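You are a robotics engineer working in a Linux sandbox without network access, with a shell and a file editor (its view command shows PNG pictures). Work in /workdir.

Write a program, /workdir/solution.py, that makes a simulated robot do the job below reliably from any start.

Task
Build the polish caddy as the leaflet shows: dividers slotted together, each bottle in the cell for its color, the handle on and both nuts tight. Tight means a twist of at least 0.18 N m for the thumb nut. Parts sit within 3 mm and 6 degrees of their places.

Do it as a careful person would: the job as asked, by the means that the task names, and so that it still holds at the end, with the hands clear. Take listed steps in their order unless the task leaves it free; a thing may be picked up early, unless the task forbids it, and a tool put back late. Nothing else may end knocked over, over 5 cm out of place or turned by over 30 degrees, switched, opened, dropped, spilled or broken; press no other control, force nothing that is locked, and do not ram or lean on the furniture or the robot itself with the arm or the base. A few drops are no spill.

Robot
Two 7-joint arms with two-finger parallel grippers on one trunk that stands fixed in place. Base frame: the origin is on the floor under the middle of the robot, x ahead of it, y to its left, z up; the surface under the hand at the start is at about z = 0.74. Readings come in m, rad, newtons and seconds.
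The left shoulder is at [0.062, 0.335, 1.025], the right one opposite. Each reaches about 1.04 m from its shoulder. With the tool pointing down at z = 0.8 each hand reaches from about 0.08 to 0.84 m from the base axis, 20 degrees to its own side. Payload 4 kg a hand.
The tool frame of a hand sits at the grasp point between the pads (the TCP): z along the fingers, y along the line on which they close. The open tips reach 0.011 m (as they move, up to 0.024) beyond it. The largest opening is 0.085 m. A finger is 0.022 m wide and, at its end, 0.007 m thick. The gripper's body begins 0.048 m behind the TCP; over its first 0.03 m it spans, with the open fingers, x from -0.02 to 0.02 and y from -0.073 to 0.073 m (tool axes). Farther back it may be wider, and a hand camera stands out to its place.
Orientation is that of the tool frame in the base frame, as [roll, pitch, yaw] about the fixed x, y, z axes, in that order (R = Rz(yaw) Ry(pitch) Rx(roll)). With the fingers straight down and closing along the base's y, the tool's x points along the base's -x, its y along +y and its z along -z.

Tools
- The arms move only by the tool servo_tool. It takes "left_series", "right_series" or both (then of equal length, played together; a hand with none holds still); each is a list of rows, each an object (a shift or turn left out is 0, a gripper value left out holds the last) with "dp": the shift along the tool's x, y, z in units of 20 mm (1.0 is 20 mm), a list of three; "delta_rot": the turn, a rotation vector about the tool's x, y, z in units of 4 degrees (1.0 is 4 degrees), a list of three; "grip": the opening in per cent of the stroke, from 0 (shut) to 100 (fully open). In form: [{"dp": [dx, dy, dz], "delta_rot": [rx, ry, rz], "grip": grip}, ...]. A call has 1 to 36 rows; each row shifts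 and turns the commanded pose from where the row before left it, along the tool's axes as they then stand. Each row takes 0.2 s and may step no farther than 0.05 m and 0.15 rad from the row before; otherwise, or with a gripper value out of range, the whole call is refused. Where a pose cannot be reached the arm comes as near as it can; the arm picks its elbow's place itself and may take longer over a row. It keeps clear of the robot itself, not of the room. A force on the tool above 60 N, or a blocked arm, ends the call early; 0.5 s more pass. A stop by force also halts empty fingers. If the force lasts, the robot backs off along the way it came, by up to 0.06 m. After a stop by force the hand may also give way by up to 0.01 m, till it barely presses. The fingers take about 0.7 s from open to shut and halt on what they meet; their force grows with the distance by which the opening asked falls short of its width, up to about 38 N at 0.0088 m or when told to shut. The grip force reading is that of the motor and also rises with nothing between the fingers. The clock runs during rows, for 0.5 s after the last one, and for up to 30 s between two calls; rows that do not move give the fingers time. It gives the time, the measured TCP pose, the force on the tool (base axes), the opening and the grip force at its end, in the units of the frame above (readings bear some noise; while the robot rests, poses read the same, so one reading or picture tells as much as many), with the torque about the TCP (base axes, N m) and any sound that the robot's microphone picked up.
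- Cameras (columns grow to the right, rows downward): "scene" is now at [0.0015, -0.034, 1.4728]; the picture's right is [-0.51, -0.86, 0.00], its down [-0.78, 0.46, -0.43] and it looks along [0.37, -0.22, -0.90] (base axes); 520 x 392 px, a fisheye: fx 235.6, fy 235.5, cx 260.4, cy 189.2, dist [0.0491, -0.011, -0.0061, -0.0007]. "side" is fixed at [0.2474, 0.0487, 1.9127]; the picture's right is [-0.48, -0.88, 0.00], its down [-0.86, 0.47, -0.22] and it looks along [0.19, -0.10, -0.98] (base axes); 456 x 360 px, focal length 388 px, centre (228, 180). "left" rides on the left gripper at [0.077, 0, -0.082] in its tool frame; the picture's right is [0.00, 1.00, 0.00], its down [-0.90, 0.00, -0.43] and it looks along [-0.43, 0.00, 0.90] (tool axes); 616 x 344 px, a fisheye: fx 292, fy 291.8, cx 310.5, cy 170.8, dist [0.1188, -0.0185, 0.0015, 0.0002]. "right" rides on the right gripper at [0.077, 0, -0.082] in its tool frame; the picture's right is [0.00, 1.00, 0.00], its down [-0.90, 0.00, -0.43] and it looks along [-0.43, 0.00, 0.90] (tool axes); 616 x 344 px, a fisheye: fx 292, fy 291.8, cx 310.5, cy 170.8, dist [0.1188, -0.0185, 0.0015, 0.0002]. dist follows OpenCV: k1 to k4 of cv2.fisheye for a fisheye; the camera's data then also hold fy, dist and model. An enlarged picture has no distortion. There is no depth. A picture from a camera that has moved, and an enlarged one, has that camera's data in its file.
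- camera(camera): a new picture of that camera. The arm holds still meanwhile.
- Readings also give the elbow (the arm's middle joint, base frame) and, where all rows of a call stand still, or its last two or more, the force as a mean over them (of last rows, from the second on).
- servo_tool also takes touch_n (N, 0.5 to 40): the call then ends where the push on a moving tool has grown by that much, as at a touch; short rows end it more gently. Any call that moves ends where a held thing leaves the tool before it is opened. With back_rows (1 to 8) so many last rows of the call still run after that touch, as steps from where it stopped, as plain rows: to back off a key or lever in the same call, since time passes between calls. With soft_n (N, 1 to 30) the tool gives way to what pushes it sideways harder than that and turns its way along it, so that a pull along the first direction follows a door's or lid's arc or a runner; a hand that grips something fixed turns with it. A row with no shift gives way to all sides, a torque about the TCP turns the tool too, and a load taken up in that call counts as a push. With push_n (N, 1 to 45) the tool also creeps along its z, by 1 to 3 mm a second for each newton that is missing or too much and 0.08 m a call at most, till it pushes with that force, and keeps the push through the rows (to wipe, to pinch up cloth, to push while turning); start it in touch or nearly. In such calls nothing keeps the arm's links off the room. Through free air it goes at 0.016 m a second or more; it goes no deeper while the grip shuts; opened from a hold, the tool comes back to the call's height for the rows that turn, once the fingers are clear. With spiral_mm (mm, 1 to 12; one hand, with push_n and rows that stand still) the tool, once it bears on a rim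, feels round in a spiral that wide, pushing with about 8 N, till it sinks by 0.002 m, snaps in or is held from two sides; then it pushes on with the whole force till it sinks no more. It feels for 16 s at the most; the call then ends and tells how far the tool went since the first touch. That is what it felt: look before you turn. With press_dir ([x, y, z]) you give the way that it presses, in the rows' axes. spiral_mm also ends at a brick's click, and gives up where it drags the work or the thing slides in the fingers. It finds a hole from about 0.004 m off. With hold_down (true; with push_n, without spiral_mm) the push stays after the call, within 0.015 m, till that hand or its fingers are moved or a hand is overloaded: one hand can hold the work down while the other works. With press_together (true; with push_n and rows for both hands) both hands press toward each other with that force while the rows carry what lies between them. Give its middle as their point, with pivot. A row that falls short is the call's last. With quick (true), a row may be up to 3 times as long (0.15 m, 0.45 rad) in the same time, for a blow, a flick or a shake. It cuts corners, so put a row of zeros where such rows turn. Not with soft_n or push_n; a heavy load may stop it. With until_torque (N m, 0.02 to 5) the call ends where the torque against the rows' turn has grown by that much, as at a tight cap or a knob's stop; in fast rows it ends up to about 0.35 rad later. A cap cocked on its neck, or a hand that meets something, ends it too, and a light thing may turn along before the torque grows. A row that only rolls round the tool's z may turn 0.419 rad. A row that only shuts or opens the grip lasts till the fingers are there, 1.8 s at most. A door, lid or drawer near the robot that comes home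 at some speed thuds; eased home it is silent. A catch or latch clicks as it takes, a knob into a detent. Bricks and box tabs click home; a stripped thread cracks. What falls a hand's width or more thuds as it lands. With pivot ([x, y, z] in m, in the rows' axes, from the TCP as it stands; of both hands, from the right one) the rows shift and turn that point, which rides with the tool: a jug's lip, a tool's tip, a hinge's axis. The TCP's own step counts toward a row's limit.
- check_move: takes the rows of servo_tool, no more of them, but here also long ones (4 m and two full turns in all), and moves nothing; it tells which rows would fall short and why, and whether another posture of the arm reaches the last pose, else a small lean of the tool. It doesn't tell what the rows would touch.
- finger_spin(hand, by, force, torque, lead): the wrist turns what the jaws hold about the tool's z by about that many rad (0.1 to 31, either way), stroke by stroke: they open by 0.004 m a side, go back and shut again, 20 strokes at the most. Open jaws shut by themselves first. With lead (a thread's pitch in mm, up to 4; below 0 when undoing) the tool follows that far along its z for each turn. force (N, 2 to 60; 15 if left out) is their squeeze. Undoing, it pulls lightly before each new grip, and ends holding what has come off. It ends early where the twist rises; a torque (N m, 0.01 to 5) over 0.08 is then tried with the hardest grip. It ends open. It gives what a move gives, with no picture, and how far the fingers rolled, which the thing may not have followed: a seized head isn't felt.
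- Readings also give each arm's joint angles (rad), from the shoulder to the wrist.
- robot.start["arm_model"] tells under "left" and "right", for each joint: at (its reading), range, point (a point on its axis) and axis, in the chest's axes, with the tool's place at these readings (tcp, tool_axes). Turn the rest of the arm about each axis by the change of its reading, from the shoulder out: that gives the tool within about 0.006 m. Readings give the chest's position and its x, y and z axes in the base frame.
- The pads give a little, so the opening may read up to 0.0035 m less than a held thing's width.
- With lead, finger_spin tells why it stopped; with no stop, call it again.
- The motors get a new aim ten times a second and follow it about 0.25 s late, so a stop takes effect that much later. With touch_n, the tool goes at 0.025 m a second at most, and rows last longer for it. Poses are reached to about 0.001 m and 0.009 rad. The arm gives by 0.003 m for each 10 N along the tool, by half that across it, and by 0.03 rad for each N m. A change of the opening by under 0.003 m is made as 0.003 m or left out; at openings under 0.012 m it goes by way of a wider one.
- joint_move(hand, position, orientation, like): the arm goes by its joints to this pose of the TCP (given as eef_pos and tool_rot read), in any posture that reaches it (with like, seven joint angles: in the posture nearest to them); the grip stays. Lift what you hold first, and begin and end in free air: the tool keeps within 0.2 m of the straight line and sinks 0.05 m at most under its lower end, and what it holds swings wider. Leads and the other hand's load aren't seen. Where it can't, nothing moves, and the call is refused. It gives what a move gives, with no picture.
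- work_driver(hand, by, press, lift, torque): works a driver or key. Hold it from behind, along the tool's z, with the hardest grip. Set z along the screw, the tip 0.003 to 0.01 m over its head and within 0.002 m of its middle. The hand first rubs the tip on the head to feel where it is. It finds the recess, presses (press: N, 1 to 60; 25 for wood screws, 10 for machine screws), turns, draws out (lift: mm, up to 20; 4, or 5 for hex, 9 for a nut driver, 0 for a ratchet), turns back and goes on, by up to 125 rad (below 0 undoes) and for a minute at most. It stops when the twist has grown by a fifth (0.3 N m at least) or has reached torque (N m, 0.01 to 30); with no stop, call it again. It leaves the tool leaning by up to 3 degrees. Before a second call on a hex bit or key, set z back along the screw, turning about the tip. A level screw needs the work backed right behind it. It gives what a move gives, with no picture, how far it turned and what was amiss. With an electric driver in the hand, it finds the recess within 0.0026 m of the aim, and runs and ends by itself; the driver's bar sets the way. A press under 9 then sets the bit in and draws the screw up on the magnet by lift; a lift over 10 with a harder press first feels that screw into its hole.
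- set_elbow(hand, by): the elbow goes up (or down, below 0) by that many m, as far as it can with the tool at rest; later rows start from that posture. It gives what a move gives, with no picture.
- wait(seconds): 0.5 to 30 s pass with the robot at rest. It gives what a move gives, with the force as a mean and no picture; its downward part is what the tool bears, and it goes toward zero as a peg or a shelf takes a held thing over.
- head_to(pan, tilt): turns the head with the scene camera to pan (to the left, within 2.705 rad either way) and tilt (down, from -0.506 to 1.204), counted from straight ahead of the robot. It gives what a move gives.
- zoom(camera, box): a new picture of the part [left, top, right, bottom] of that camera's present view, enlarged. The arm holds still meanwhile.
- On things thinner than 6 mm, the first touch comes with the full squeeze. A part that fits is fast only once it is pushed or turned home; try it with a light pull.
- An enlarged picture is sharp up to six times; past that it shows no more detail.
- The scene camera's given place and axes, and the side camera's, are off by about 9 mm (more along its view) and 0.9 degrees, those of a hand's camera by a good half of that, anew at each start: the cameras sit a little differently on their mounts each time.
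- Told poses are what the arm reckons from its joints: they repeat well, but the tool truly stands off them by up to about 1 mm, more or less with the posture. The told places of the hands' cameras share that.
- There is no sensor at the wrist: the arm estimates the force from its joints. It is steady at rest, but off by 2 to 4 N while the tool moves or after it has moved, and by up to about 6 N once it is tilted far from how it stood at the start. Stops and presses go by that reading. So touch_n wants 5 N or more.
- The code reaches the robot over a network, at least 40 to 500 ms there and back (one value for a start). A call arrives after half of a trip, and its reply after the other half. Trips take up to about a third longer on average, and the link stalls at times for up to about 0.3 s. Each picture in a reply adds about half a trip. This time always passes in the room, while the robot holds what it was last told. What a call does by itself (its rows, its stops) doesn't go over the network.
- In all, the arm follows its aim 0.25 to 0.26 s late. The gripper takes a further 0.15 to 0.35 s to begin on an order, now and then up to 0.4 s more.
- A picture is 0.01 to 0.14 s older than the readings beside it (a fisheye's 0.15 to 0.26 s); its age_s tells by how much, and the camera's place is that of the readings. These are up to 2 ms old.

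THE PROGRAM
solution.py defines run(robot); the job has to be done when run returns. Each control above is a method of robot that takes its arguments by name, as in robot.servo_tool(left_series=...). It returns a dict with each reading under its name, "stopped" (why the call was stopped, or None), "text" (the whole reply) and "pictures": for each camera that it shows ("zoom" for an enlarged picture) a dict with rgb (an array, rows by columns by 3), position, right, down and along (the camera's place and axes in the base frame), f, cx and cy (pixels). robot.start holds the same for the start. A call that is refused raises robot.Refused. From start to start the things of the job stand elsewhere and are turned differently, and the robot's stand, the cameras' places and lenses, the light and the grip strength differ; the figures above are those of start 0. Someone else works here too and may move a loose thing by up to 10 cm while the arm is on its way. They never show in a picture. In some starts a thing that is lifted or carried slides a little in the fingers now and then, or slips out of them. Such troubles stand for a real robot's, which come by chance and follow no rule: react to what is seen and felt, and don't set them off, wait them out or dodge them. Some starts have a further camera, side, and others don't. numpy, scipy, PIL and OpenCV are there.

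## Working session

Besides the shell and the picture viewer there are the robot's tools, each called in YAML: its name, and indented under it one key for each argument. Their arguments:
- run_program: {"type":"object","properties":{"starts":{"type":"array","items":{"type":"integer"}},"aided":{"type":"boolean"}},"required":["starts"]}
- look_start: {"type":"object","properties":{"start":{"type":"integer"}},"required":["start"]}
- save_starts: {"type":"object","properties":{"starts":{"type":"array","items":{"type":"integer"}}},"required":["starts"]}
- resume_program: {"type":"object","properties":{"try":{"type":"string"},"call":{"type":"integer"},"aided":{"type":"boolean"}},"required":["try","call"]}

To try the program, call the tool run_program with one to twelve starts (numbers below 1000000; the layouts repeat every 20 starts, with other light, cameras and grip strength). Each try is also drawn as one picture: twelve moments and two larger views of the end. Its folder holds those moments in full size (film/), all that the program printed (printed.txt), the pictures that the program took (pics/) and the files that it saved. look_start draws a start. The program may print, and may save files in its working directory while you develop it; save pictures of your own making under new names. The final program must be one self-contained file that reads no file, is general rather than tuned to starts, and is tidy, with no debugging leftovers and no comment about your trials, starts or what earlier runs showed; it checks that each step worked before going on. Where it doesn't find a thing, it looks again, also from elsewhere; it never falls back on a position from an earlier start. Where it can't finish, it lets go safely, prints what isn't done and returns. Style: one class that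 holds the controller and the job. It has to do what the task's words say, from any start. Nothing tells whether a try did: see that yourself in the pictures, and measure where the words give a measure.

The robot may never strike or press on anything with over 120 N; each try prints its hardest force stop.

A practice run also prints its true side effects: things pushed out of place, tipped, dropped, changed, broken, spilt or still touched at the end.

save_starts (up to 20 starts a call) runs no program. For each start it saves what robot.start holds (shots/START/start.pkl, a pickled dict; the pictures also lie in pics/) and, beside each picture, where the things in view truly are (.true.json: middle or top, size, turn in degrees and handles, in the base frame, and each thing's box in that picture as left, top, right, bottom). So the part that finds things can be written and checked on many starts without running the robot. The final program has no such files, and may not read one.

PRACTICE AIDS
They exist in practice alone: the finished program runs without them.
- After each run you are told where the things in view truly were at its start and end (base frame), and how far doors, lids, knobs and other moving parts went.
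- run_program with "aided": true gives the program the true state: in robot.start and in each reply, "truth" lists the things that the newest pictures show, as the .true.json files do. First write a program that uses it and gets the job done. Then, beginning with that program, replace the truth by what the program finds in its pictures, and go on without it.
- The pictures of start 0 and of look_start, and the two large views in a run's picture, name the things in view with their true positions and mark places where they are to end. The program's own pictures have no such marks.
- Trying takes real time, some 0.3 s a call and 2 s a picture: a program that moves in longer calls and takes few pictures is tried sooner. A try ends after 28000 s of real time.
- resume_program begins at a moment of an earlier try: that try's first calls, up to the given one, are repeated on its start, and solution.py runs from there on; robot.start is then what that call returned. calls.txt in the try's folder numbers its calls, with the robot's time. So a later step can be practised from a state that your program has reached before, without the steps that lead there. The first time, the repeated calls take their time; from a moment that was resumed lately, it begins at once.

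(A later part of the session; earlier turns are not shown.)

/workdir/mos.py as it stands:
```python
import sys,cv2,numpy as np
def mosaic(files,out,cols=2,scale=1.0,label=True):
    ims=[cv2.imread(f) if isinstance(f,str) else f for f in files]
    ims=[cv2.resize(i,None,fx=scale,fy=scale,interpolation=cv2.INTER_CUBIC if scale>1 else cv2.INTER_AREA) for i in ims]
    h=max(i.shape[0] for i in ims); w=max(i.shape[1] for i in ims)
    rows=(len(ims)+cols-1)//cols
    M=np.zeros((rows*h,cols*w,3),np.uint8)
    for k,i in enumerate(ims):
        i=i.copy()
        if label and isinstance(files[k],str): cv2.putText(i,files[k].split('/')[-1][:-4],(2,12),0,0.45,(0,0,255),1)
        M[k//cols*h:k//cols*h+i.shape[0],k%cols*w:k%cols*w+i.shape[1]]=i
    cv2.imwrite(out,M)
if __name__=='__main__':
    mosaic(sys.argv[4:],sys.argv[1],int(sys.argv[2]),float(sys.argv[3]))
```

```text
left go [ 0.584 -0.019  1.01 ] err [-0.1 -0.3  0.1] [-0.04 -0.08  0.04] F [1.4, -0.4, 0.4] q [ 0.42  0.9  -0.6   0.66  0.46  1.66  1.22] None 39.9
left go [0.3  0.55 1.08] err [-1.  -0.4  1.1] [-0.09  0.23  0.31] F [0.0, -1.1, -1.7] q [-0.66  0.04  0.08  1.71  0.    1.4   0.01] None 45.3
right go [ 0.55 -0.35  1.08] err [ 0.2 -1.2  0.4] [-0.09 -0.22 -0.03] F [0.9, 1.5, 1.6] q [-0.38  0.23 -0.42  1.56  0.11  1.06 -0.05] None 48.5
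right go [ 0.584 -0.019  0.93 ] err [-0.2  0.9  1. ] [0.15 0.01 0.11] F [-0.8, 2.1, 1.4] q [ 0.43  0.82 -0.24  1.    0.18  1.34 -1.49] None 53.7
right go [ 0.584 -0.019  0.93 ] err [-0.4 -0.2 -0.2] [-0.08 -0.05 -0.31] F [0.8, 1.2, 1.9] q [ 0.31  0.87 -0.54  1.    0.42  1.37 -0.23] None 56.8
right go [ 0.584 -0.019  0.93 ] err [-0.3  0.   0.3] [-0.01  0.03  0.42] F [1.2, 0.3, -0.3] q [ 0.22  0.94 -0.82  0.99  0.64  1.44  1.06] None 60.9
right go [ 0.584 -0.019  1.01 ] err [-0.5 -0.2  0.4] [ 0.14 -0.04 -0.15] F [1.1, 0.7, 0.4] q [ 0.27  0.88 -0.82  0.8   0.6   1.64  1.12] None 62.2
right go [ 0.584 -0.019  1.01 ] err [0.7 0.3 0. ] [0.27 0.17 0.04] F [0.7, 1.8, 1.6] q [ 0.34  0.84 -0.56  0.79  0.4   1.6  -0.18] None 65.2
right go [ 0.584 -0.019  1.01 ] err [-0.3 -0.6  0.2] [-0.03 -0.14 -0.06] F [0.2, 1.2, -1.3] q [ 0.43  0.79 -0.29  0.81  0.21  1.56 -1.49] None 68.3
right go [ 0.3  -0.55  1.08] err [1.3 1.5 2.5] [-0.32  0.21 -0.03] F [0.7, 1.2, -0.5] q [-0.65  0.03  0.09  1.71  0.    1.4   0.01] None 73.5

start 5: the program ran to its end; ended at 86 s after 48 calls; force stops 0; side effects: none; picture: runs/007_start5/film.png
truly, at the start (base frame, m): caddy base middle [0.414, 0.01, 0.759], turned -91.0 degrees; long divider middle [0.51, 0.35, 0.767], turned -93.0 degrees; short divider middle [0.463, 0.41, 0.767], turned -93.0 degrees; short divider middle [0.458, 0.294, 0.767], turned -93.0 degrees; short divider middle [0.413, 0.413, 0.767], turned -93.0 degrees; short divider middle [0.408, 0.297, 0.767], turned -93.0 degrees; gel polish bottle middle [0.455, -0.384, 0.778], turned -53.0 degrees; gel polish bottle middle [0.338, -0.353, 0.778], turned -1.0 degrees; gel polish bottle middle [0.433, -0.228, 0.778], turned 178.0 degrees; gel polish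 bottle middle [0.267, -0.166, 0.778], turned -89.0 degrees; gel polish bottle middle [0.266, -0.426, 0.778], turned -61.0 degrees; gel polish bottle middle [0.409, -0.454, 0.778], turned -114.0 degrees; gel polish bottle middle [0.302, -0.49, 0.778], turned 125.0 degrees; gel polish bottle middle [0.356, -0.249, 0.778], turned -94.0 degrees; gel polish bottle middle [0.316, -0.095, 0.778], turned 107.0 degrees; gel polish bottle middle [0.578, -0.239, 0.778], turned -174.0 degrees
truly, at the end (base frame, m): caddy base middle [0.414, 0.01, 0.759], turned -91.0 degrees; long divider middle [0.51, 0.35, 0.767], turned -93.0 degrees; short divider middle [0.463, 0.41, 0.767], turned -93.0 degrees; short divider middle [0.458, 0.294, 0.767], turned -93.0 degrees; short divider middle [0.413, 0.413, 0.767], turned -93.0 degrees; short divider middle [0.408, 0.297, 0.767], turned -93.0 degrees; gel polish bottle middle [0.455, -0.384, 0.778], turned -53.0 degrees; gel polish bottle middle [0.338, -0.353, 0.778], turned -1.0 degrees; gel polish bottle middle [0.433, -0.228, 0.778], turned 178.0 degrees; gel polish bottle middle [0.267, -0.166, 0.778], turned -89.0 degrees; gel polish bottle middle [0.266, -0.426, 0.778], turned -61.0 degrees; gel polish bottle middle [0.409, -0.454, 0.778], turned -114.0 degrees; gel polish bottle middle [0.302, -0.49, 0.778], turned 125.0 degrees; gel polish bottle middle [0.356, -0.249, 0.778], turned -94.0 degrees; gel polish bottle middle [0.316, -0.095, 0.778], turned 107.0 degrees; gel polish bottle middle [0.578, -0.239, 0.778], turned -174.0 degrees
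 [-0.63  0.04  0.12  1.71 -0.01  1.4   0.03] None 6.3
right go [ 0.3  -0.55  1.08] err [-1.1 -0.2  1.1] [ 0.01  0.15 -0.18] F [-0.7, 0.1, -0.1] q [-0.88  0.04 -0.14  1.7   0.01  1.4   0.01] None 12.8
left go [0.55 0.2  1.08] err [ 0.9  1.  -0.2] [0.25 0.01 0.2 ] F [-0.6, -0.6, -0.5] q [ 0.03  0.28 -0.39  1.48  0.26  1.11 -0.47] None 21.0
left go [0.414 0.01  0.93 ] err [-1.   0.3  0.2] [ 0.02  0.03 -0.38] F [1.2, 2.4, 1.1] q [ 0.22  0.66 -0.87  1.56  0.54  1.17  0.95] None 28.9
left go [0.414 0.01  0.93 ] err [-0.4  0.3  0.4] [-0.24  0.22  0.24] F [1.4, 0.2, -1.4] q [ 0.42  0.56 -0.49  1.57  0.28  1.09 -0.24] None 32.6
left go [0.414 0.01  0.93 ] err [-0.1 -0.2  0.7] [-0.14  0.04 -0.06] F [2.6, 0.3, 0.2] q [ 0.63  0.51 -0.15  1.57  0.08  1.06 -1.46] None 36.0
left go [0.414 0.01  1.01 ] err [ 0.2 -1.2 -1.4] [ 0.25 -0.17 -0.  ] F [1.6, 2.2, 0.3] q [ 0.64  0.44 -0.15  1.42  0.07  1.29 -1.45] None 38.6
left go [0.414 0.01  1.01 ] err [ 0.  -0.2 -0.3] [-0.09 -0.07  0.13] F [0.6, 1.3, 1.7] q [ 0.44  0.47 -0.45  1.41  0.21  1.3  -0.17] None 42.2
left go [0.414 0.01  1.01 ] err [ 0.3  0.7 -0.1] [-0.11  0.04  0.14] F [0.1, 0.2, -0.3] q [ 0.25  0.55 -0.8   1.4   0.4   1.35  1.07] None 45.9
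left go [0.3  0.55 1.08] err [ 0.4 -1.4  2.9] [ 0.32  0.21 -0.02] F [-0.2, 2.5, -1.0] q [-0.71  0.04  0.03  1.7   0.    1.4   0.01] None 52.8
right go [ 0.55 -0.35  1.08] err [ 0.1 -2.6  1. ] [-0.03 -0.11 -0.13] F [-0.3, 0.3, 1.2] q [-0.47  0.25 -0.53  1.55  0.15  1.07 -0.08] None 56.3
right go [0.414 0.01  0.93 ] err [ 1.7  0.7 -0.4] [ 0.04  0.11 -0.  ] F [0.4, -1.4, -0.4] q [ 0.48  0.58 -0.45  1.51  0.27  1.11 -1.61] None 63.3
right go [0.414 0.01  0.93 ] err [ 0.2 -0.1 -0.2] [-0.07 -0.06 -0.24] F [-0.6, 0.4, 0.6] q [ 0.29  0.68 -0.82  1.51  0.52  1.18 -0.43] None 66.7
right go [0.414 0.01  0.93 ] err [0.8 0.4 0.1] [ 0.31 -0.25  0.37] F [-1.5, -0.7, -0.6] q [ 0.15  0.83 -1.16  1.51  0.78  1.31  0.78] None 70.5
right go [0.414 0.01  1.01 ] err [-0.4  0.2 -0.9] [-0.29 -0.08 -0.26] F [-0.3, 1.0, -0.5] q [ 0.16  0.75 -1.22  1.35  0.7   1.51  0.84] None 73.0
right go [0.414 0.01  1.01 ] err [-0.4  0.5  0.6] [-0.05  0.19  0.21] F [-0.5, 0.2, 0.0] q [ 0.28  0.61 -0.86  1.35  0.45  1.4  -0.36] None 76.5
right go [0.414 0.01  1.01 ] err [ 0.   0.2 -0.3] [ 0.28  0.22 -0.23] F [-1.8, 0.5, -0.6] q [ 0.44  0.52 -0.53  1.36  0.26  1.33 -1.61] None 80.2
right go [ 0.3  -0.55  1.08] err [0.7 0.9 0.7] [-0.18 -0.07  0.04] F [0.5, 1.5, 0.0] q [-0.59  0.03  0.16  1.72 -0.    1.39  0.02] None 85.8

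start 6: the program ran to its end; ended at 67 s after 48 calls; force stops 0; side effects: none; picture: runs/007_start6/film.png
truly, at the start (base frame, m): caddy base middle [0.624, -0.059, 0.759], turned 88.0 degrees; long divider middle [0.704, 0.343, 0.767], turned -88.0 degrees; short divider middle [0.652, 0.399, 0.767], turned -88.0 degrees; short divider middle [0.657, 0.283, 0.767], turned -88.0 degrees; short divider middle [0.602, 0.397, 0.767], turned -88.0 degrees; short divider middle [0.607, 0.281, 0.767], turned -88.0 degrees; gel polish bottle middle [0.66, -0.323, 0.778], turned -35.0 degrees; gel polish bottle middle [0.758, -0.276, 0.778], turned -166.0 degrees; gel polish bottle middle [0.583, -0.43, 0.778], turned 152.0 degrees; gel polish bottle middle [0.532, -0.26, 0.778], turned -178.0 degrees; gel polish bottle middle [0.511, -0.005, 0.778], turned 111.0 degrees; gel polish bottle middle [0.76, -0.432, 0.778], turned -70.0 degrees; gel polish bottle middle [0.863, -0.099, 0.778], turned -149.0 degrees; gel polish bottle middle [0.468, -0.108, 0.778], turned -14.0 degrees; gel polish bottle middle [0.515, -0.476, 0.778], turned 84.0 degrees; gel polish bottle middle [0.449, -0.463, 0.778], turned -137.0 degrees
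truly, at the end (base frame, m): caddy base middle [0.624, -0.059, 0.759], turned 88.0 degrees; long divider middle [0.704, 0.343, 0.767], turned -88.0 degrees; short divider middle [0.652, 0.399, 0.767], turned -88.0 degrees; short divider middle [0.657, 0.283, 0.767], turned -88.0 degrees; short divider middle [0.602, 0.397, 0.767], turned -88.0 degrees; short divider middle [0.607, 0.281, 0.767], turned -88.0 degrees; gel polish bottle middle [0.66, -0.323, 0.778], turned -35.0 degrees; gel polish bottle middle [0.758, -0.276, 0.778], turned -166.0 degrees; gel polish bottle middle [0.583, -0.43, 0.778], turned 152.0 degrees; gel polish bottle middle [0.532, -0.26, 0.778], turned -178.0 degrees; gel polish bottle middle [0.511, -0.005, 0.778], turned 111.0 degrees; gel polish bottle middle [0.76, -0.432, 0.778], turned -70.0 degrees; gel polish bottle middle [0.863, -0.099, 0.778], turned -149.0 degrees; gel polish bottle middle [0.468, -0.108, 0.778], turned -14.0 degrees; gel polish bottle middle [0.515, -0.476, 0.778], turned 84.0 degrees; gel polish bottle middle [0.449, -0.463, 0.778], turned -137.0 degrees
None 6.3
right go [ 0.3  -0.55  1.08] err [ 0.3 -0.7 -0.8] [ 0.09 -0.38 -0.08] F [0.3, 1.3, 0.2] q [-0.89  0.04 -0.14  1.71  0.    1.39  0.02] None 12.7
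left go [0.55 0.2  1.08] err [-1.  -1.7  0.9] [-0.09  0.12 -0.26] F [-0.6, 1.7, -0.2] q [ 0.1   0.27 -0.29  1.49  0.21  1.1  -0.43] None 18.2
left go [ 0.601  -0.0429  0.93  ] err [0.7 0.2 1. ] [ 0.02 -0.24 -0.24] F [-1.0, 0.7, -0.6] q [ 0.42  1.02 -0.65  0.69  0.55  1.54  1.2 ] None 23.2
left go [ 0.601  -0.0429  0.93  ] err [-0.5  0.3 -0.1] [-0.17  0.12  0.37] F [-0.5, -0.3, 0.2] q [ 0.47  0.99 -0.44  0.7   0.36  1.5  -0.14] None 26.2
left go [ 0.601  -0.0429  0.93  ] err [ 0.   0.7 -0.8] [-0.06  0.1  -0.1 ] F [0.1, -0.5, 1.5] q [ 0.54  0.97 -0.2   0.7   0.16  1.48 -1.45] None 29.1
left go [ 0.601  -0.0429  1.01  ] err [ 0.2 -0.2 -0.4] [-0.06  0.1  -0.21] F [-0.1, 0.6, 0.4] q [ 0.56  0.98 -0.18  0.4   0.16  1.76 -1.42] None 30.5
left go [ 0.601  -0.0429  1.01  ] err [0.2 0.1 0.1] [ 0.23 -0.02  0.2 ] F [-0.2, -0.6, 0.6] q [ 0.55  1.   -0.32  0.39  0.28  1.78 -0.06] None 33.3
left go [ 0.601  -0.0429  1.01  ] err [ 0.3 -0.1  0.6] [ 0.09 -0.08 -0.13] F [-0.3, -0.7, 0.7] q [ 0.52  1.   -0.46  0.39  0.39  1.78  1.31] None 36.4
left go [0.3  0.55 1.08] err [-1.4 -0.9 -1.7] [-0.35 -0.09  0.19] F [0.1, 0.1, 0.2] q [-0.56  0.03  0.21  1.72 -0.01  1.39  0.03] None 42.2
right go [ 0.55 -0.35  1.08] err [-0.5 -0.3 -1.4] [-0.02  0.24 -0.01] F [1.5, 0.6, 0.0] q [-0.46  0.25 -0.52  1.55  0.15  1.07 -0.08] None 45.1
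right go [ 0.624 -0.059  0.93 ] err [ 1.5 -1.3  1. ] [-0.04 -0.14  0.04] F [-0.6, 2.0, -0.4] q [ 0.39  0.86 -0.15  0.91  0.12  1.38 -1.45] None 49.3
right go [ 0.624 -0.059  0.93 ] err [-1.2  1.8 -1.3] [0.13 0.19 0.02] F [-0.3, 0.0, 1.2] q [ 0.28  0.9  -0.45  0.9   0.35  1.4  -0.18] None 52.8
right go [ 0.624 -0.059  0.93 ] err [-0.1 -0.8  0.4] [-0.05 -0.23 -0.05] F [0.4, 0.9, 0.5] q [ 0.19  0.95 -0.72  0.9   0.57  1.45  1.11] None 55.6
right go [ 0.624 -0.059  1.01 ] err [ 0.8  0.3 -0.5] [0.28 0.05 0.12] F [-1.2, 1.2, -0.1] q [ 0.24  0.92 -0.72  0.68  0.55  1.67  1.18] None 56.8
right go [ 0.624 -0.059  1.01 ] err [-0.7  0.1 -0.1] [-0.24  0.01 -0.26] F [0.3, -0.5, 0.0] q [ 0.3   0.88 -0.49  0.69  0.37  1.64 -0.16] None 59.8
right go [ 0.624 -0.059  1.01 ] err [ 0.6 -0.5 -0.3] [0.07 0.09 0.21] F [-1.1, 0.6, 0.3] q [ 0.36  0.85 -0.26  0.69  0.19  1.62 -1.47] None 62.5
right go [ 0.3  -0.55  1.08] err [1.3 1.2 1.2] [ 0.01  0.15 -0.08] F [-1.1, 0.9, -0.3] q [-0.69  0.04  0.05  1.71  0.    1.4   0.01] None 67.2

start 7: the program ran to its end; ended at 83 s after 48 calls; force stops 0; side effects: none; picture: runs/007_start7/film.png
truly, at the start (base frame, m): caddy base middle [0.471, 0.056, 0.759], turned 83.0 degrees; long divider middle [0.501, 0.371, 0.767], turned -92.0 degrees; short divider middle [0.453, 0.431, 0.767], turned -92.0 degrees; short divider middle [0.449, 0.315, 0.767], turned -92.0 degrees; short divider middle [0.403, 0.432, 0.767], turned -92.0 degrees; short divider middle [0.399, 0.317, 0.767], turned -92.0 degrees; gel polish bottle middle [0.414, -0.307, 0.778], turned 134.0 degrees; gel polish bottle middle [0.48, -0.335, 0.778], turned 166.0 degrees; gel polish bottle middle [0.488, -0.226, 0.778], turned -107.0 degrees;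 gel polish bottle middle [0.314, -0.411, 0.778], turned -63.0 degrees; gel polish bottle middle [0.387, -0.388, 0.778], turned -164.0 degrees; gel polish bottle middle [0.346, -0.188, 0.778], turned 95.0 degrees; gel polish bottle middle [0.562, -0.474, 0.778], turned -146.0 degrees; gel polish bottle middle [0.634, -0.208, 0.778], turned 21.0 degrees; gel polish bottle middle [0.406, -0.473, 0.778], turned 148.0 degrees; gel polish bottle middle [0.352, -0.247, 0.778], turned 81.0 degrees
truly, at the end (base frame, m): caddy base middle [0.471, 0.056, 0.759], turned 83.0 degrees; long divider middle [0.501, 0.371, 0.767], turned -92.0 degrees; short divider middle [0.453, 0.431, 0.767], turned -92.0 degrees; short divider middle [0.449, 0.315, 0.767], turned -92.0 degrees; short divider middle [0.403, 0.432, 0.767], turned -92.0 degrees; short divider middle [0.399, 0.317, 0.767], turned -92.0 degrees; gel polish bottle middle [0.414, -0.307, 0.778], turned 134.0 degrees; gel polish bottle middle [0.48, -0.335, 0.778], turned 166.0 degrees; gel polish bottle middle [0.488, -0.226, 0.778], turned -107.0 degrees; gel polish bottle middle [0.314, -0.411, 0.778], turned -63.0 degrees; gel polish bottle middle [0.387, -0.388, 0.778], turned -164.0 degrees; gel polish bottle middle [0.346, -0.188, 0.778], turned 95.0 degrees; gel polish bottle middle [0.562, -0.474, 0.778], turned -146.0 degrees; gel polish bottle middle [0.634, -0.208, 0.778], turned 21.0 degrees; gel polish bottle middle [0.406, -0.473, 0.778], turned 148.0 degrees; gel polish bottle middle [0.352, -0.247, 0.778], turned 81.0 degrees
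0, -1.3, -2.2] q [-0.76  0.04 -0.01  1.71 -0.    1.39  0.02] None 6.5
right go [ 0.3  -0.55  1.08] err [ 0.3 -0.8  1. ] [ 0.43  0.   -0.19] F [1.5, 1.9, 0.3] q [-0.76  0.04 -0.01  1.7  -0.    1.4   0.02] None 12.9
left go [0.55 0.2  1.08] err [-1.  -0.6 -0.4] [-0.03  0.18  0.05] F [-0.2, -2.0, 2.0] q [-0.07  0.3  -0.54  1.48  0.31  1.12 -0.52] None 20.8
left go [0.471 0.056 0.93 ] err [0.2 0.1 0.3] [-0.09 -0.06 -0.25] F [1.0, -1.7, 2.8] q [ 0.06  0.73 -0.94  1.5   0.6   1.22  0.92] None 28.8
left go [0.471 0.056 0.93 ] err [0.4 0.5 0.4] [0.07 0.16 0.19] F [1.6, 0.1, 0.6] q [ 0.24  0.61 -0.57  1.5   0.35  1.14 -0.28] None 32.5
left go [0.471 0.056 0.93 ] err [-1.3  0.   0.3] [-0.18 -0.19  0.29] F [-0.1, -0.8, 0.5] q [ 0.45  0.55 -0.22  1.52  0.13  1.09 -1.5 ] None 36.0
left go [0.471 0.056 1.01 ] err [0.6 0.1 0.1] [ 0.15 -0.1  -0.28] F [-0.2, -2.1, -0.4] q [ 0.45  0.48 -0.22  1.35  0.11  1.32 -1.47] None 37.9
left go [0.471 0.056 1.01 ] err [ 0.3 -0.5 -0.2] [ 0.08 -0.05  0.02] F [0.1, -1.9, 0.5] q [ 0.26  0.53 -0.55  1.35  0.28  1.34 -0.22] None 41.4
left go [0.471 0.056 1.01 ] err [-0.2  0.1 -0.6] [-0.17  0.18 -0.19] F [-0.8, -0.7, -1.0] q [ 0.09  0.62 -0.9   1.34  0.48  1.4   1.02] None 44.8
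left go [0.3  0.55 1.08] err [-1.2 -1.1  1.6] [-0.01  0.15  0.31] F [0.4, -1.9, 0.2] q [-0.91  0.04 -0.17  1.7   0.01  1.4   0.  ] None 50.9
right go [ 0.55 -0.35  1.08] err [ 0.2  0.5 -0.4] [-0.47 -0.28 -0.38] F [0.9, 0.5, 1.3] q [-0.35  0.23 -0.39  1.56  0.12  1.05 -0.06] None 53.7
right go [0.471 0.056 0.93 ] err [-2.3 -0.2  1.8] [0.1  0.28 0.27] F [0.4, 1.2, 0.9] q [ 0.59  0.72 -0.32  1.23  0.21  1.24 -1.53] None 60.3
right go [0.471 0.056 0.93 ] err [-0.  -0.4  0. ] [ 0.01 -0.15 -0.04] F [0.7, 1.5, -0.1] q [ 0.44  0.78 -0.64  1.22  0.45  1.28 -0.3 ] None 63.8
right go [0.471 0.056 0.93 ] err [ 0.1  0.1 -0.5] [ 0.02 -0.23 -0.05] F [0.6, 1.1, 0.2] q [ 0.32  0.89 -0.97  1.21  0.71  1.38  0.93] None 67.2
right go [0.471 0.056 1.01 ] err [-0.4 -0.2  0.4] [ 0.18  0.15 -0.22] F [0.3, 0.6, 0.1] q [ 0.35  0.82 -0.98  1.04  0.65  1.57  1.  ] None 69.3
right go [0.471 0.056 1.01 ] err [-0.1  0.   0.5] [ 0.1  -0.06  0.25] F [1.1, 0.9, 0.5] q [ 0.45  0.73 -0.68  1.04  0.44  1.49 -0.26] None 72.7
right go [0.471 0.056 1.01 ] err [ 0.4 -0.4  0.4] [-0.11  0.01 -0.02] F [1.9, 1.8, 1.1] q [ 0.58  0.68 -0.36  1.05  0.23  1.46 -1.53] None 76.5
right go [ 0.3  -0.55  1.08] err [0.4 0.7 0.8] [ 0.13 -0.34  0.1 ] F [1.5, 1.3, 0.7] q [-0.53  0.03  0.23  1.72 -0.01  1.39  0.03] None 82.7

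start 8: the program ran to its end; ended at 74 s after 48 calls; force stops 0; side effects: none; picture: runs/007_start8/film.png
truly, at the start (base frame, m): caddy base middle [0.58, -0.028, 0.759], turned -94.0 degrees; long divider middle [0.587, 0.384, 0.767], turned -54.0 degrees; short divider middle [0.513, 0.401, 0.767], turned -54.0 degrees; short divider middle [0.582, 0.308, 0.767], turned -54.0 degrees; short divider middle [0.472, 0.371, 0.767], turned -54.0 degrees; short divider middle [0.541, 0.278, 0.767], turned -54.0 degrees; gel polish bottle middle [0.482, -0.228, 0.778], turned 36.0 degrees; gel polish bottle middle [0.483, -0.067, 0.778], turned -117.0 degrees; gel polish bottle middle [0.496, -0.385, 0.778], turned 144.0 degrees; gel polish bottle middle [0.521, -0.488, 0.778], turned -87.0 degrees; gel polish bottle middle [0.658, -0.266, 0.778], turned 100.0 degrees; gel polish bottle middle [0.371, -0.188, 0.778], turned -120.0 degrees; gel polish bottle middle [0.714, -0.249, 0.778], turned 68.0 degrees; gel polish bottle middle [0.564, -0.308, 0.778], turned 23.0 degrees; gel polish bottle middle [0.444, -0.481, 0.778], turned -113.0 degrees; gel polish bottle middle [0.738, -0.432, 0.778], turned 70.0 degrees
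truly, at the end (base frame, m): caddy base middle [0.58, -0.028, 0.759], turned -94.0 degrees; long divider middle [0.587, 0.384, 0.767], turned -54.0 degrees; short divider middle [0.513, 0.401, 0.767], turned -54.0 degrees; short divider middle [0.582, 0.308, 0.767], turned -54.0 degrees; short divider middle [0.472, 0.371, 0.767], turned -54.0 degrees; short divider middle [0.541, 0.278, 0.767], turned -54.0 degrees; gel polish bottle middle [0.482, -0.228, 0.778], turned 36.0 degrees; gel polish bottle middle [0.483, -0.067, 0.778], turned -117.0 degrees; gel polish bottle middle [0.496, -0.385, 0.778], turned 144.0 degrees; gel polish bottle middle [0.521, -0.488, 0.778], turned -87.0 degrees; gel polish bottle middle [0.658, -0.266, 0.778], turned 100.0 degrees; gel polish bottle middle [0.371, -0.188, 0.778], turned -120.0 degrees; gel polish bottle middle [0.714, -0.249, 0.778], turned 68.0 degrees; gel polish bottle middle [0.564, -0.308, 0.778], turned 23.0 degrees; gel polish bottle middle [0.444, -0.481, 0.778], turned -113.0 degrees; gel polish bottle middle [0.738, -0.432, 0.778], turned 70.0 degrees
0.03] None 6.2
right go [ 0.3  -0.55  1.08] err [-1.7  0.4 -1.7] [ 0.14  0.02 -0.24] F [0.9, 1.2, 1.0] q [-0.87  0.04 -0.13  1.71  0.    1.39  0.01] None 12.5
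left go [0.55 0.2  1.08] err [-0.9 -0.2 -0.2] [0.2  0.24 0.01] F [-0.8, 0.5, 0.2] q [ 0.14  0.27 -0.24  1.49  0.19  1.1  -0.42] None 19.6
left go [ 0.58  -0.028  0.93 ] err [ 0.1 -0.6  0.5] [ 0.02 -0.24 -0.41] F [1.0, -2.6, -1.2] q [ 0.38  0.95 -0.63  0.87  0.5   1.45  1.16] None 26.3
left go [ 0.58  -0.028  0.93 ] err [-0.4 -0.7  1. ] [-0.08 -0.08  0.49] F [1.7, -0.3, 0.3] q [ 0.48  0.9  -0.34  0.87  0.26  1.41 -0.13] None 29.5
left go [ 0.58  -0.028  0.93 ] err [ 0.5  0.9 -0.5] [-0.23  0.1  -0.09] F [0.4, 0.2, -0.5] q [ 0.57  0.87 -0.07  0.88  0.05  1.39 -1.41] None 32.5
left go [ 0.58  -0.028  1.01 ] err [-0.1  0.2 -0.8] [ 0.31 -0.02 -0.21] F [1.5, -0.3, -1.2] q [ 0.58  0.86 -0.06  0.65  0.05  1.63 -1.4 ] None 34.1
left go [ 0.58  -0.028  1.01 ] err [0.  0.  0.9] [-0.07  0.05 -0.02] F [1.4, 0.2, -0.9] q [ 0.52  0.87 -0.29  0.65  0.22  1.64 -0.08] None 37.2
left go [ 0.58  -0.028  1.01 ] err [-0.3 -0.5  0.1] [-0.17 -0.09 -0.18] F [2.3, -1.8, 0.1] q [ 0.45  0.9  -0.54  0.65  0.41  1.66  1.25] None 40.2
left go [0.3  0.55 1.08] err [-1.2 -2.1  1.4] [0.24 0.21 0.08] F [-0.1, -0.2, -0.9] q [-0.55  0.03  0.2   1.72  0.    1.4   0.01] None 46.3
right go [ 0.55 -0.35  1.08] err [ 0.  -1.   0.6] [ 0.3   0.01 -0.36] F [-0.6, 0.0, 0.6] q [-0.45  0.25 -0.51  1.55  0.14  1.06 -0.08] None 49.5
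right go [ 0.58  -0.028  0.93 ] err [-1.6  0.6 -1.9] [-0.55  0.03  0.13] F [0.2, -0.2, 0.4] q [ 0.48  0.8  -0.12  1.04  0.1   1.31 -1.45] None 53.8
right go [ 0.58  -0.028  0.93 ] err [ 1.  -0.4  0.8] [ 0.24  0.01 -0.  ] F [-0.4, -0.5, 0.6] q [ 0.33  0.83 -0.45  1.03  0.33  1.34 -0.19] None 57.7
right go [ 0.58  -0.028  0.93 ] err [ 0.1 -0.3 -1.2] [ 0.14 -0.05  0.1 ] F [-0.4, 1.0, 1.9] q [ 0.22  0.9  -0.75  1.04  0.57  1.39  1.08] None 60.9
right go [ 0.58  -0.028  1.01 ] err [-0.7  0.6  0.5] [-0.21 -0.1   0.04] F [-0.2, -0.3, 1.4] q [ 0.26  0.85 -0.75  0.84  0.54  1.6   1.13] None 62.5
right go [ 0.58  -0.028  1.01 ] err [ 1.2 -0.2  1.2] [ 0.12  0.2  -0.  ] F [-0.5, -0.4, 1.0] q [ 0.34  0.8  -0.49  0.84  0.34  1.57 -0.17] None 65.8
right go [ 0.58  -0.028  1.01 ] err [-0.8  0.4  0.2] [ 0.12 -0.32 -0.22] F [-0.3, -0.1, 0.9] q [ 0.44  0.76 -0.21  0.87  0.14  1.52 -1.47] None 69.0
right go [ 0.3  -0.55  1.08] err [ 3.1 -0.4  1.9] [-0.28  0.25 -0.07] F [-0.4, 0.0, 1.2] q [-0.54  0.04  0.21  1.7  -0.    1.4   0.02] None 74.0

start 9: the program ran to its end; ended at 85 s after 48 calls; force stops 0; side effects: none; picture: runs/007_start9/film.png
truly, at the start (base frame, m): caddy base middle [0.471, -0.166, 0.759], turned -88.0 degrees; long divider middle [0.424, 0.189, 0.767], turned -97.0 degrees; short divider middle [0.382, 0.253, 0.767], turned -97.0 degrees; short divider middle [0.367, 0.138, 0.767], turned -97.0 degrees; short divider middle [0.332, 0.259, 0.767], turned -97.0 degrees; short divider middle [0.318, 0.144, 0.767], turned -97.0 degrees; gel polish bottle middle [0.33, -0.527, 0.778], turned -98.0 degrees; gel polish bottle middle [0.485, -0.61, 0.778], turned -130.0 degrees; gel polish bottle middle [0.733, -0.207, 0.778], turned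 111.0 degrees; gel polish bottle middle [0.523, -0.405, 0.778], turned 18.0 degrees; gel polish bottle middle [0.445, -0.494, 0.778], turned 2.0 degrees; gel polish bottle middle [0.315, -0.3, 0.778], turned -14.0 degrees; gel polish bottle middle [0.375, -0.268, 0.778], turned -44.0 degrees; gel polish bottle middle [0.395, -0.389, 0.778], turned 131.0 degrees; gel polish bottle middle [0.305, -0.638, 0.778], turned 67.0 degrees; gel polish bottle middle [0.58, -0.523, 0.778], turned 90.0 degrees
truly, at the end (base frame, m): caddy base middle [0.471, -0.166, 0.759], turned -88.0 degrees; long divider middle [0.424, 0.189, 0.767], turned -97.0 degrees; short divider middle [0.382, 0.253, 0.767], turned -97.0 degrees; short divider middle [0.367, 0.138, 0.767], turned -97.0 degrees; short divider middle [0.332, 0.259, 0.767], turned -97.0 degrees; short divider middle [0.318, 0.144, 0.767], turned -97.0 degrees; gel polish bottle middle [0.33, -0.527, 0.778], turned -98.0 degrees; gel polish bottle middle [0.485, -0.61, 0.778], turned -130.0 degrees; gel polish bottle middle [0.733, -0.207, 0.778], turned 111.0 degrees; gel polish bottle middle [0.523, -0.405, 0.778], turned 18.0 degrees; gel polish bottle middle [0.445, -0.494, 0.778], turned 2.0 degrees; gel polish bottle middle [0.315, -0.3, 0.778], turned -14.0 degrees; gel polish bottle middle [0.375, -0.268, 0.778], turned -44.0 degrees; gel polish bottle middle [0.395, -0.389, 0.778], turned 131.0 degrees; gel polish bottle middle [0.305, -0.638, 0.778], turned 67.0 degrees; gel polish bottle middle [0.58, -0.523, 0.778], turned 90.0 degrees
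39  0.03] None 6.3
right go [ 0.3  -0.55  1.08] err [-0.4  0.   0. ] [ 0.16 -0.3   0.  ] F [1.5, -0.6, 1.6] q [ 0.14  0.02  0.93  1.74 -0.02  1.39  0.05] None 10.8
left go [0.55 0.2  1.08] err [-1.1  0.5 -2.1] [0.2  0.07 0.06] F [1.2, -1.9, -0.7] q [ 0.14  0.27 -0.24  1.5   0.2   1.09 -0.42] None 19.3
left go [ 0.471 -0.166  0.93 ] err [ 0.2 -0.3  0.2] [ 0.12  0.32 -0.23] F [1.5, -0.6, -1.5] q [ 0.66  1.   -0.7   0.77  0.57  1.52  1.16] None 28.2
left go [ 0.471 -0.166  0.93 ] err [ 0.  -0.2 -1.5] [ 0.13 -0.16 -0.01] F [-0.3, -0.7, 0.0] q [ 0.74  0.95 -0.42  0.79  0.35  1.46 -0.15] None 32.6
left go [ 0.471 -0.166  0.93 ] err [-0.8  0.2 -0.2] [-0.09 -0.25  0.2 ] F [0.5, -1.9, -0.1] q [ 0.82  0.92 -0.17  0.8   0.14  1.43 -1.46] None 36.3
left go [ 0.471 -0.166  1.01 ] err [1.2 0.2 0.7] [-0.26  0.05 -0.03] F [-0.2, -0.9, -1.0] q [ 0.83  0.92 -0.16  0.54  0.12  1.69 -1.43] None 39.1
left go [ 0.471 -0.166  1.01 ] err [-0.1 -0.7 -0.5] [ 0.2   0.21 -0.3 ] F [1.2, 0.5, -0.1] q [ 0.8   0.94 -0.34  0.52  0.28  1.71 -0.08] None 42.8
left go [ 0.471 -0.166  1.01 ] err [-0.2  0.1 -0.1] [ 0.   -0.35  0.  ] F [0.1, -0.7, -0.6] q [ 0.75  0.95 -0.56  0.55  0.46  1.71  1.25] None 46.5
left go [0.3  0.55 1.08] err [-1.6  0.6 -0.2] [0.05 0.43 0.34] F [0.0, -1.7, -1.2] q [-0.49  0.04  0.26  1.72 -0.    1.4   0.02] None 53.1
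right go [ 0.55 -0.35  1.08] err [-0.8  0.2 -1.7] [-0.31  0.12  0.19] F [1.4, -0.7, 2.2] q [ 0.46  0.23  0.65  1.58 -0.21  1.07  0.23] None 56.3
right go [ 0.471 -0.166  0.93 ] err [-0.5  0.1  1.5] [ 0.21 -0.11 -0.36] F [-0.2, -0.9, 3.5] q [ 0.87  0.49  0.73  1.72 -0.37  1.07 -1.03] None 62.7
right go [ 0.471 -0.166  0.93 ] err [-0.5  0.1  0.4] [-0.15  0.12  0.25] F [1.0, -1.3, 2.5] q [ 0.64  0.44  0.38  1.71 -0.18  1.03  0.19] None 67.1
right go [ 0.471 -0.166  0.93 ] err [0.  0.8 0.4] [-0.01  0.03 -0.05] F [0.6, -1.0, 2.6] q [ 0.41  0.43  0.04  1.7  -0.02  1.01  1.43] None 70.6
right go [ 0.471 -0.166  1.01 ] err [ 0.2 -0.7  0. ] [-0.01  0.03  0.06] F [0.5, -0.5, 1.1] q [ 0.4   0.35  0.03  1.55 -0.01  1.24  1.43] None 72.4
right go [ 0.471 -0.166  1.01 ] err [0.2 0.9 0.1] [ 0.4   0.17 -0.15] F [0.1, -1.0, 1.4] q [ 0.6   0.36  0.32  1.55 -0.12  1.25  0.13] None 75.9
right go [ 0.471 -0.166  1.01 ] err [ 0.  -0.5  0.2] [-0.13 -0.12 -0.13] F [2.4, -0.5, 2.6] q [ 0.81  0.38  0.62  1.56 -0.22  1.27 -1.16] None 79.5
right go [ 0.3  -0.55  1.08] err [ 2.7 -0.2  0.1] [-0.14 -0.02  0.23] F [1.6, -0.4, 1.7] q [ 0.21  0.03  1.    1.73 -0.02  1.39  0.06] None 84.5
```

```bash
cd /workdir
python3 -c "
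import cv2
from mos import mosaic
mosaic([cv2.imread(f'runs/007_start{i}/p000.png')[100:420] for i in range(10)],'v/a.png',4,0.9)
R='runs/007_start6/'
mosaic([R+f'p{i:03d}.png' for i in (1,3,16,5,6,7)],'v/b.png',3,0.85)
"
```

```text
(no output)
```

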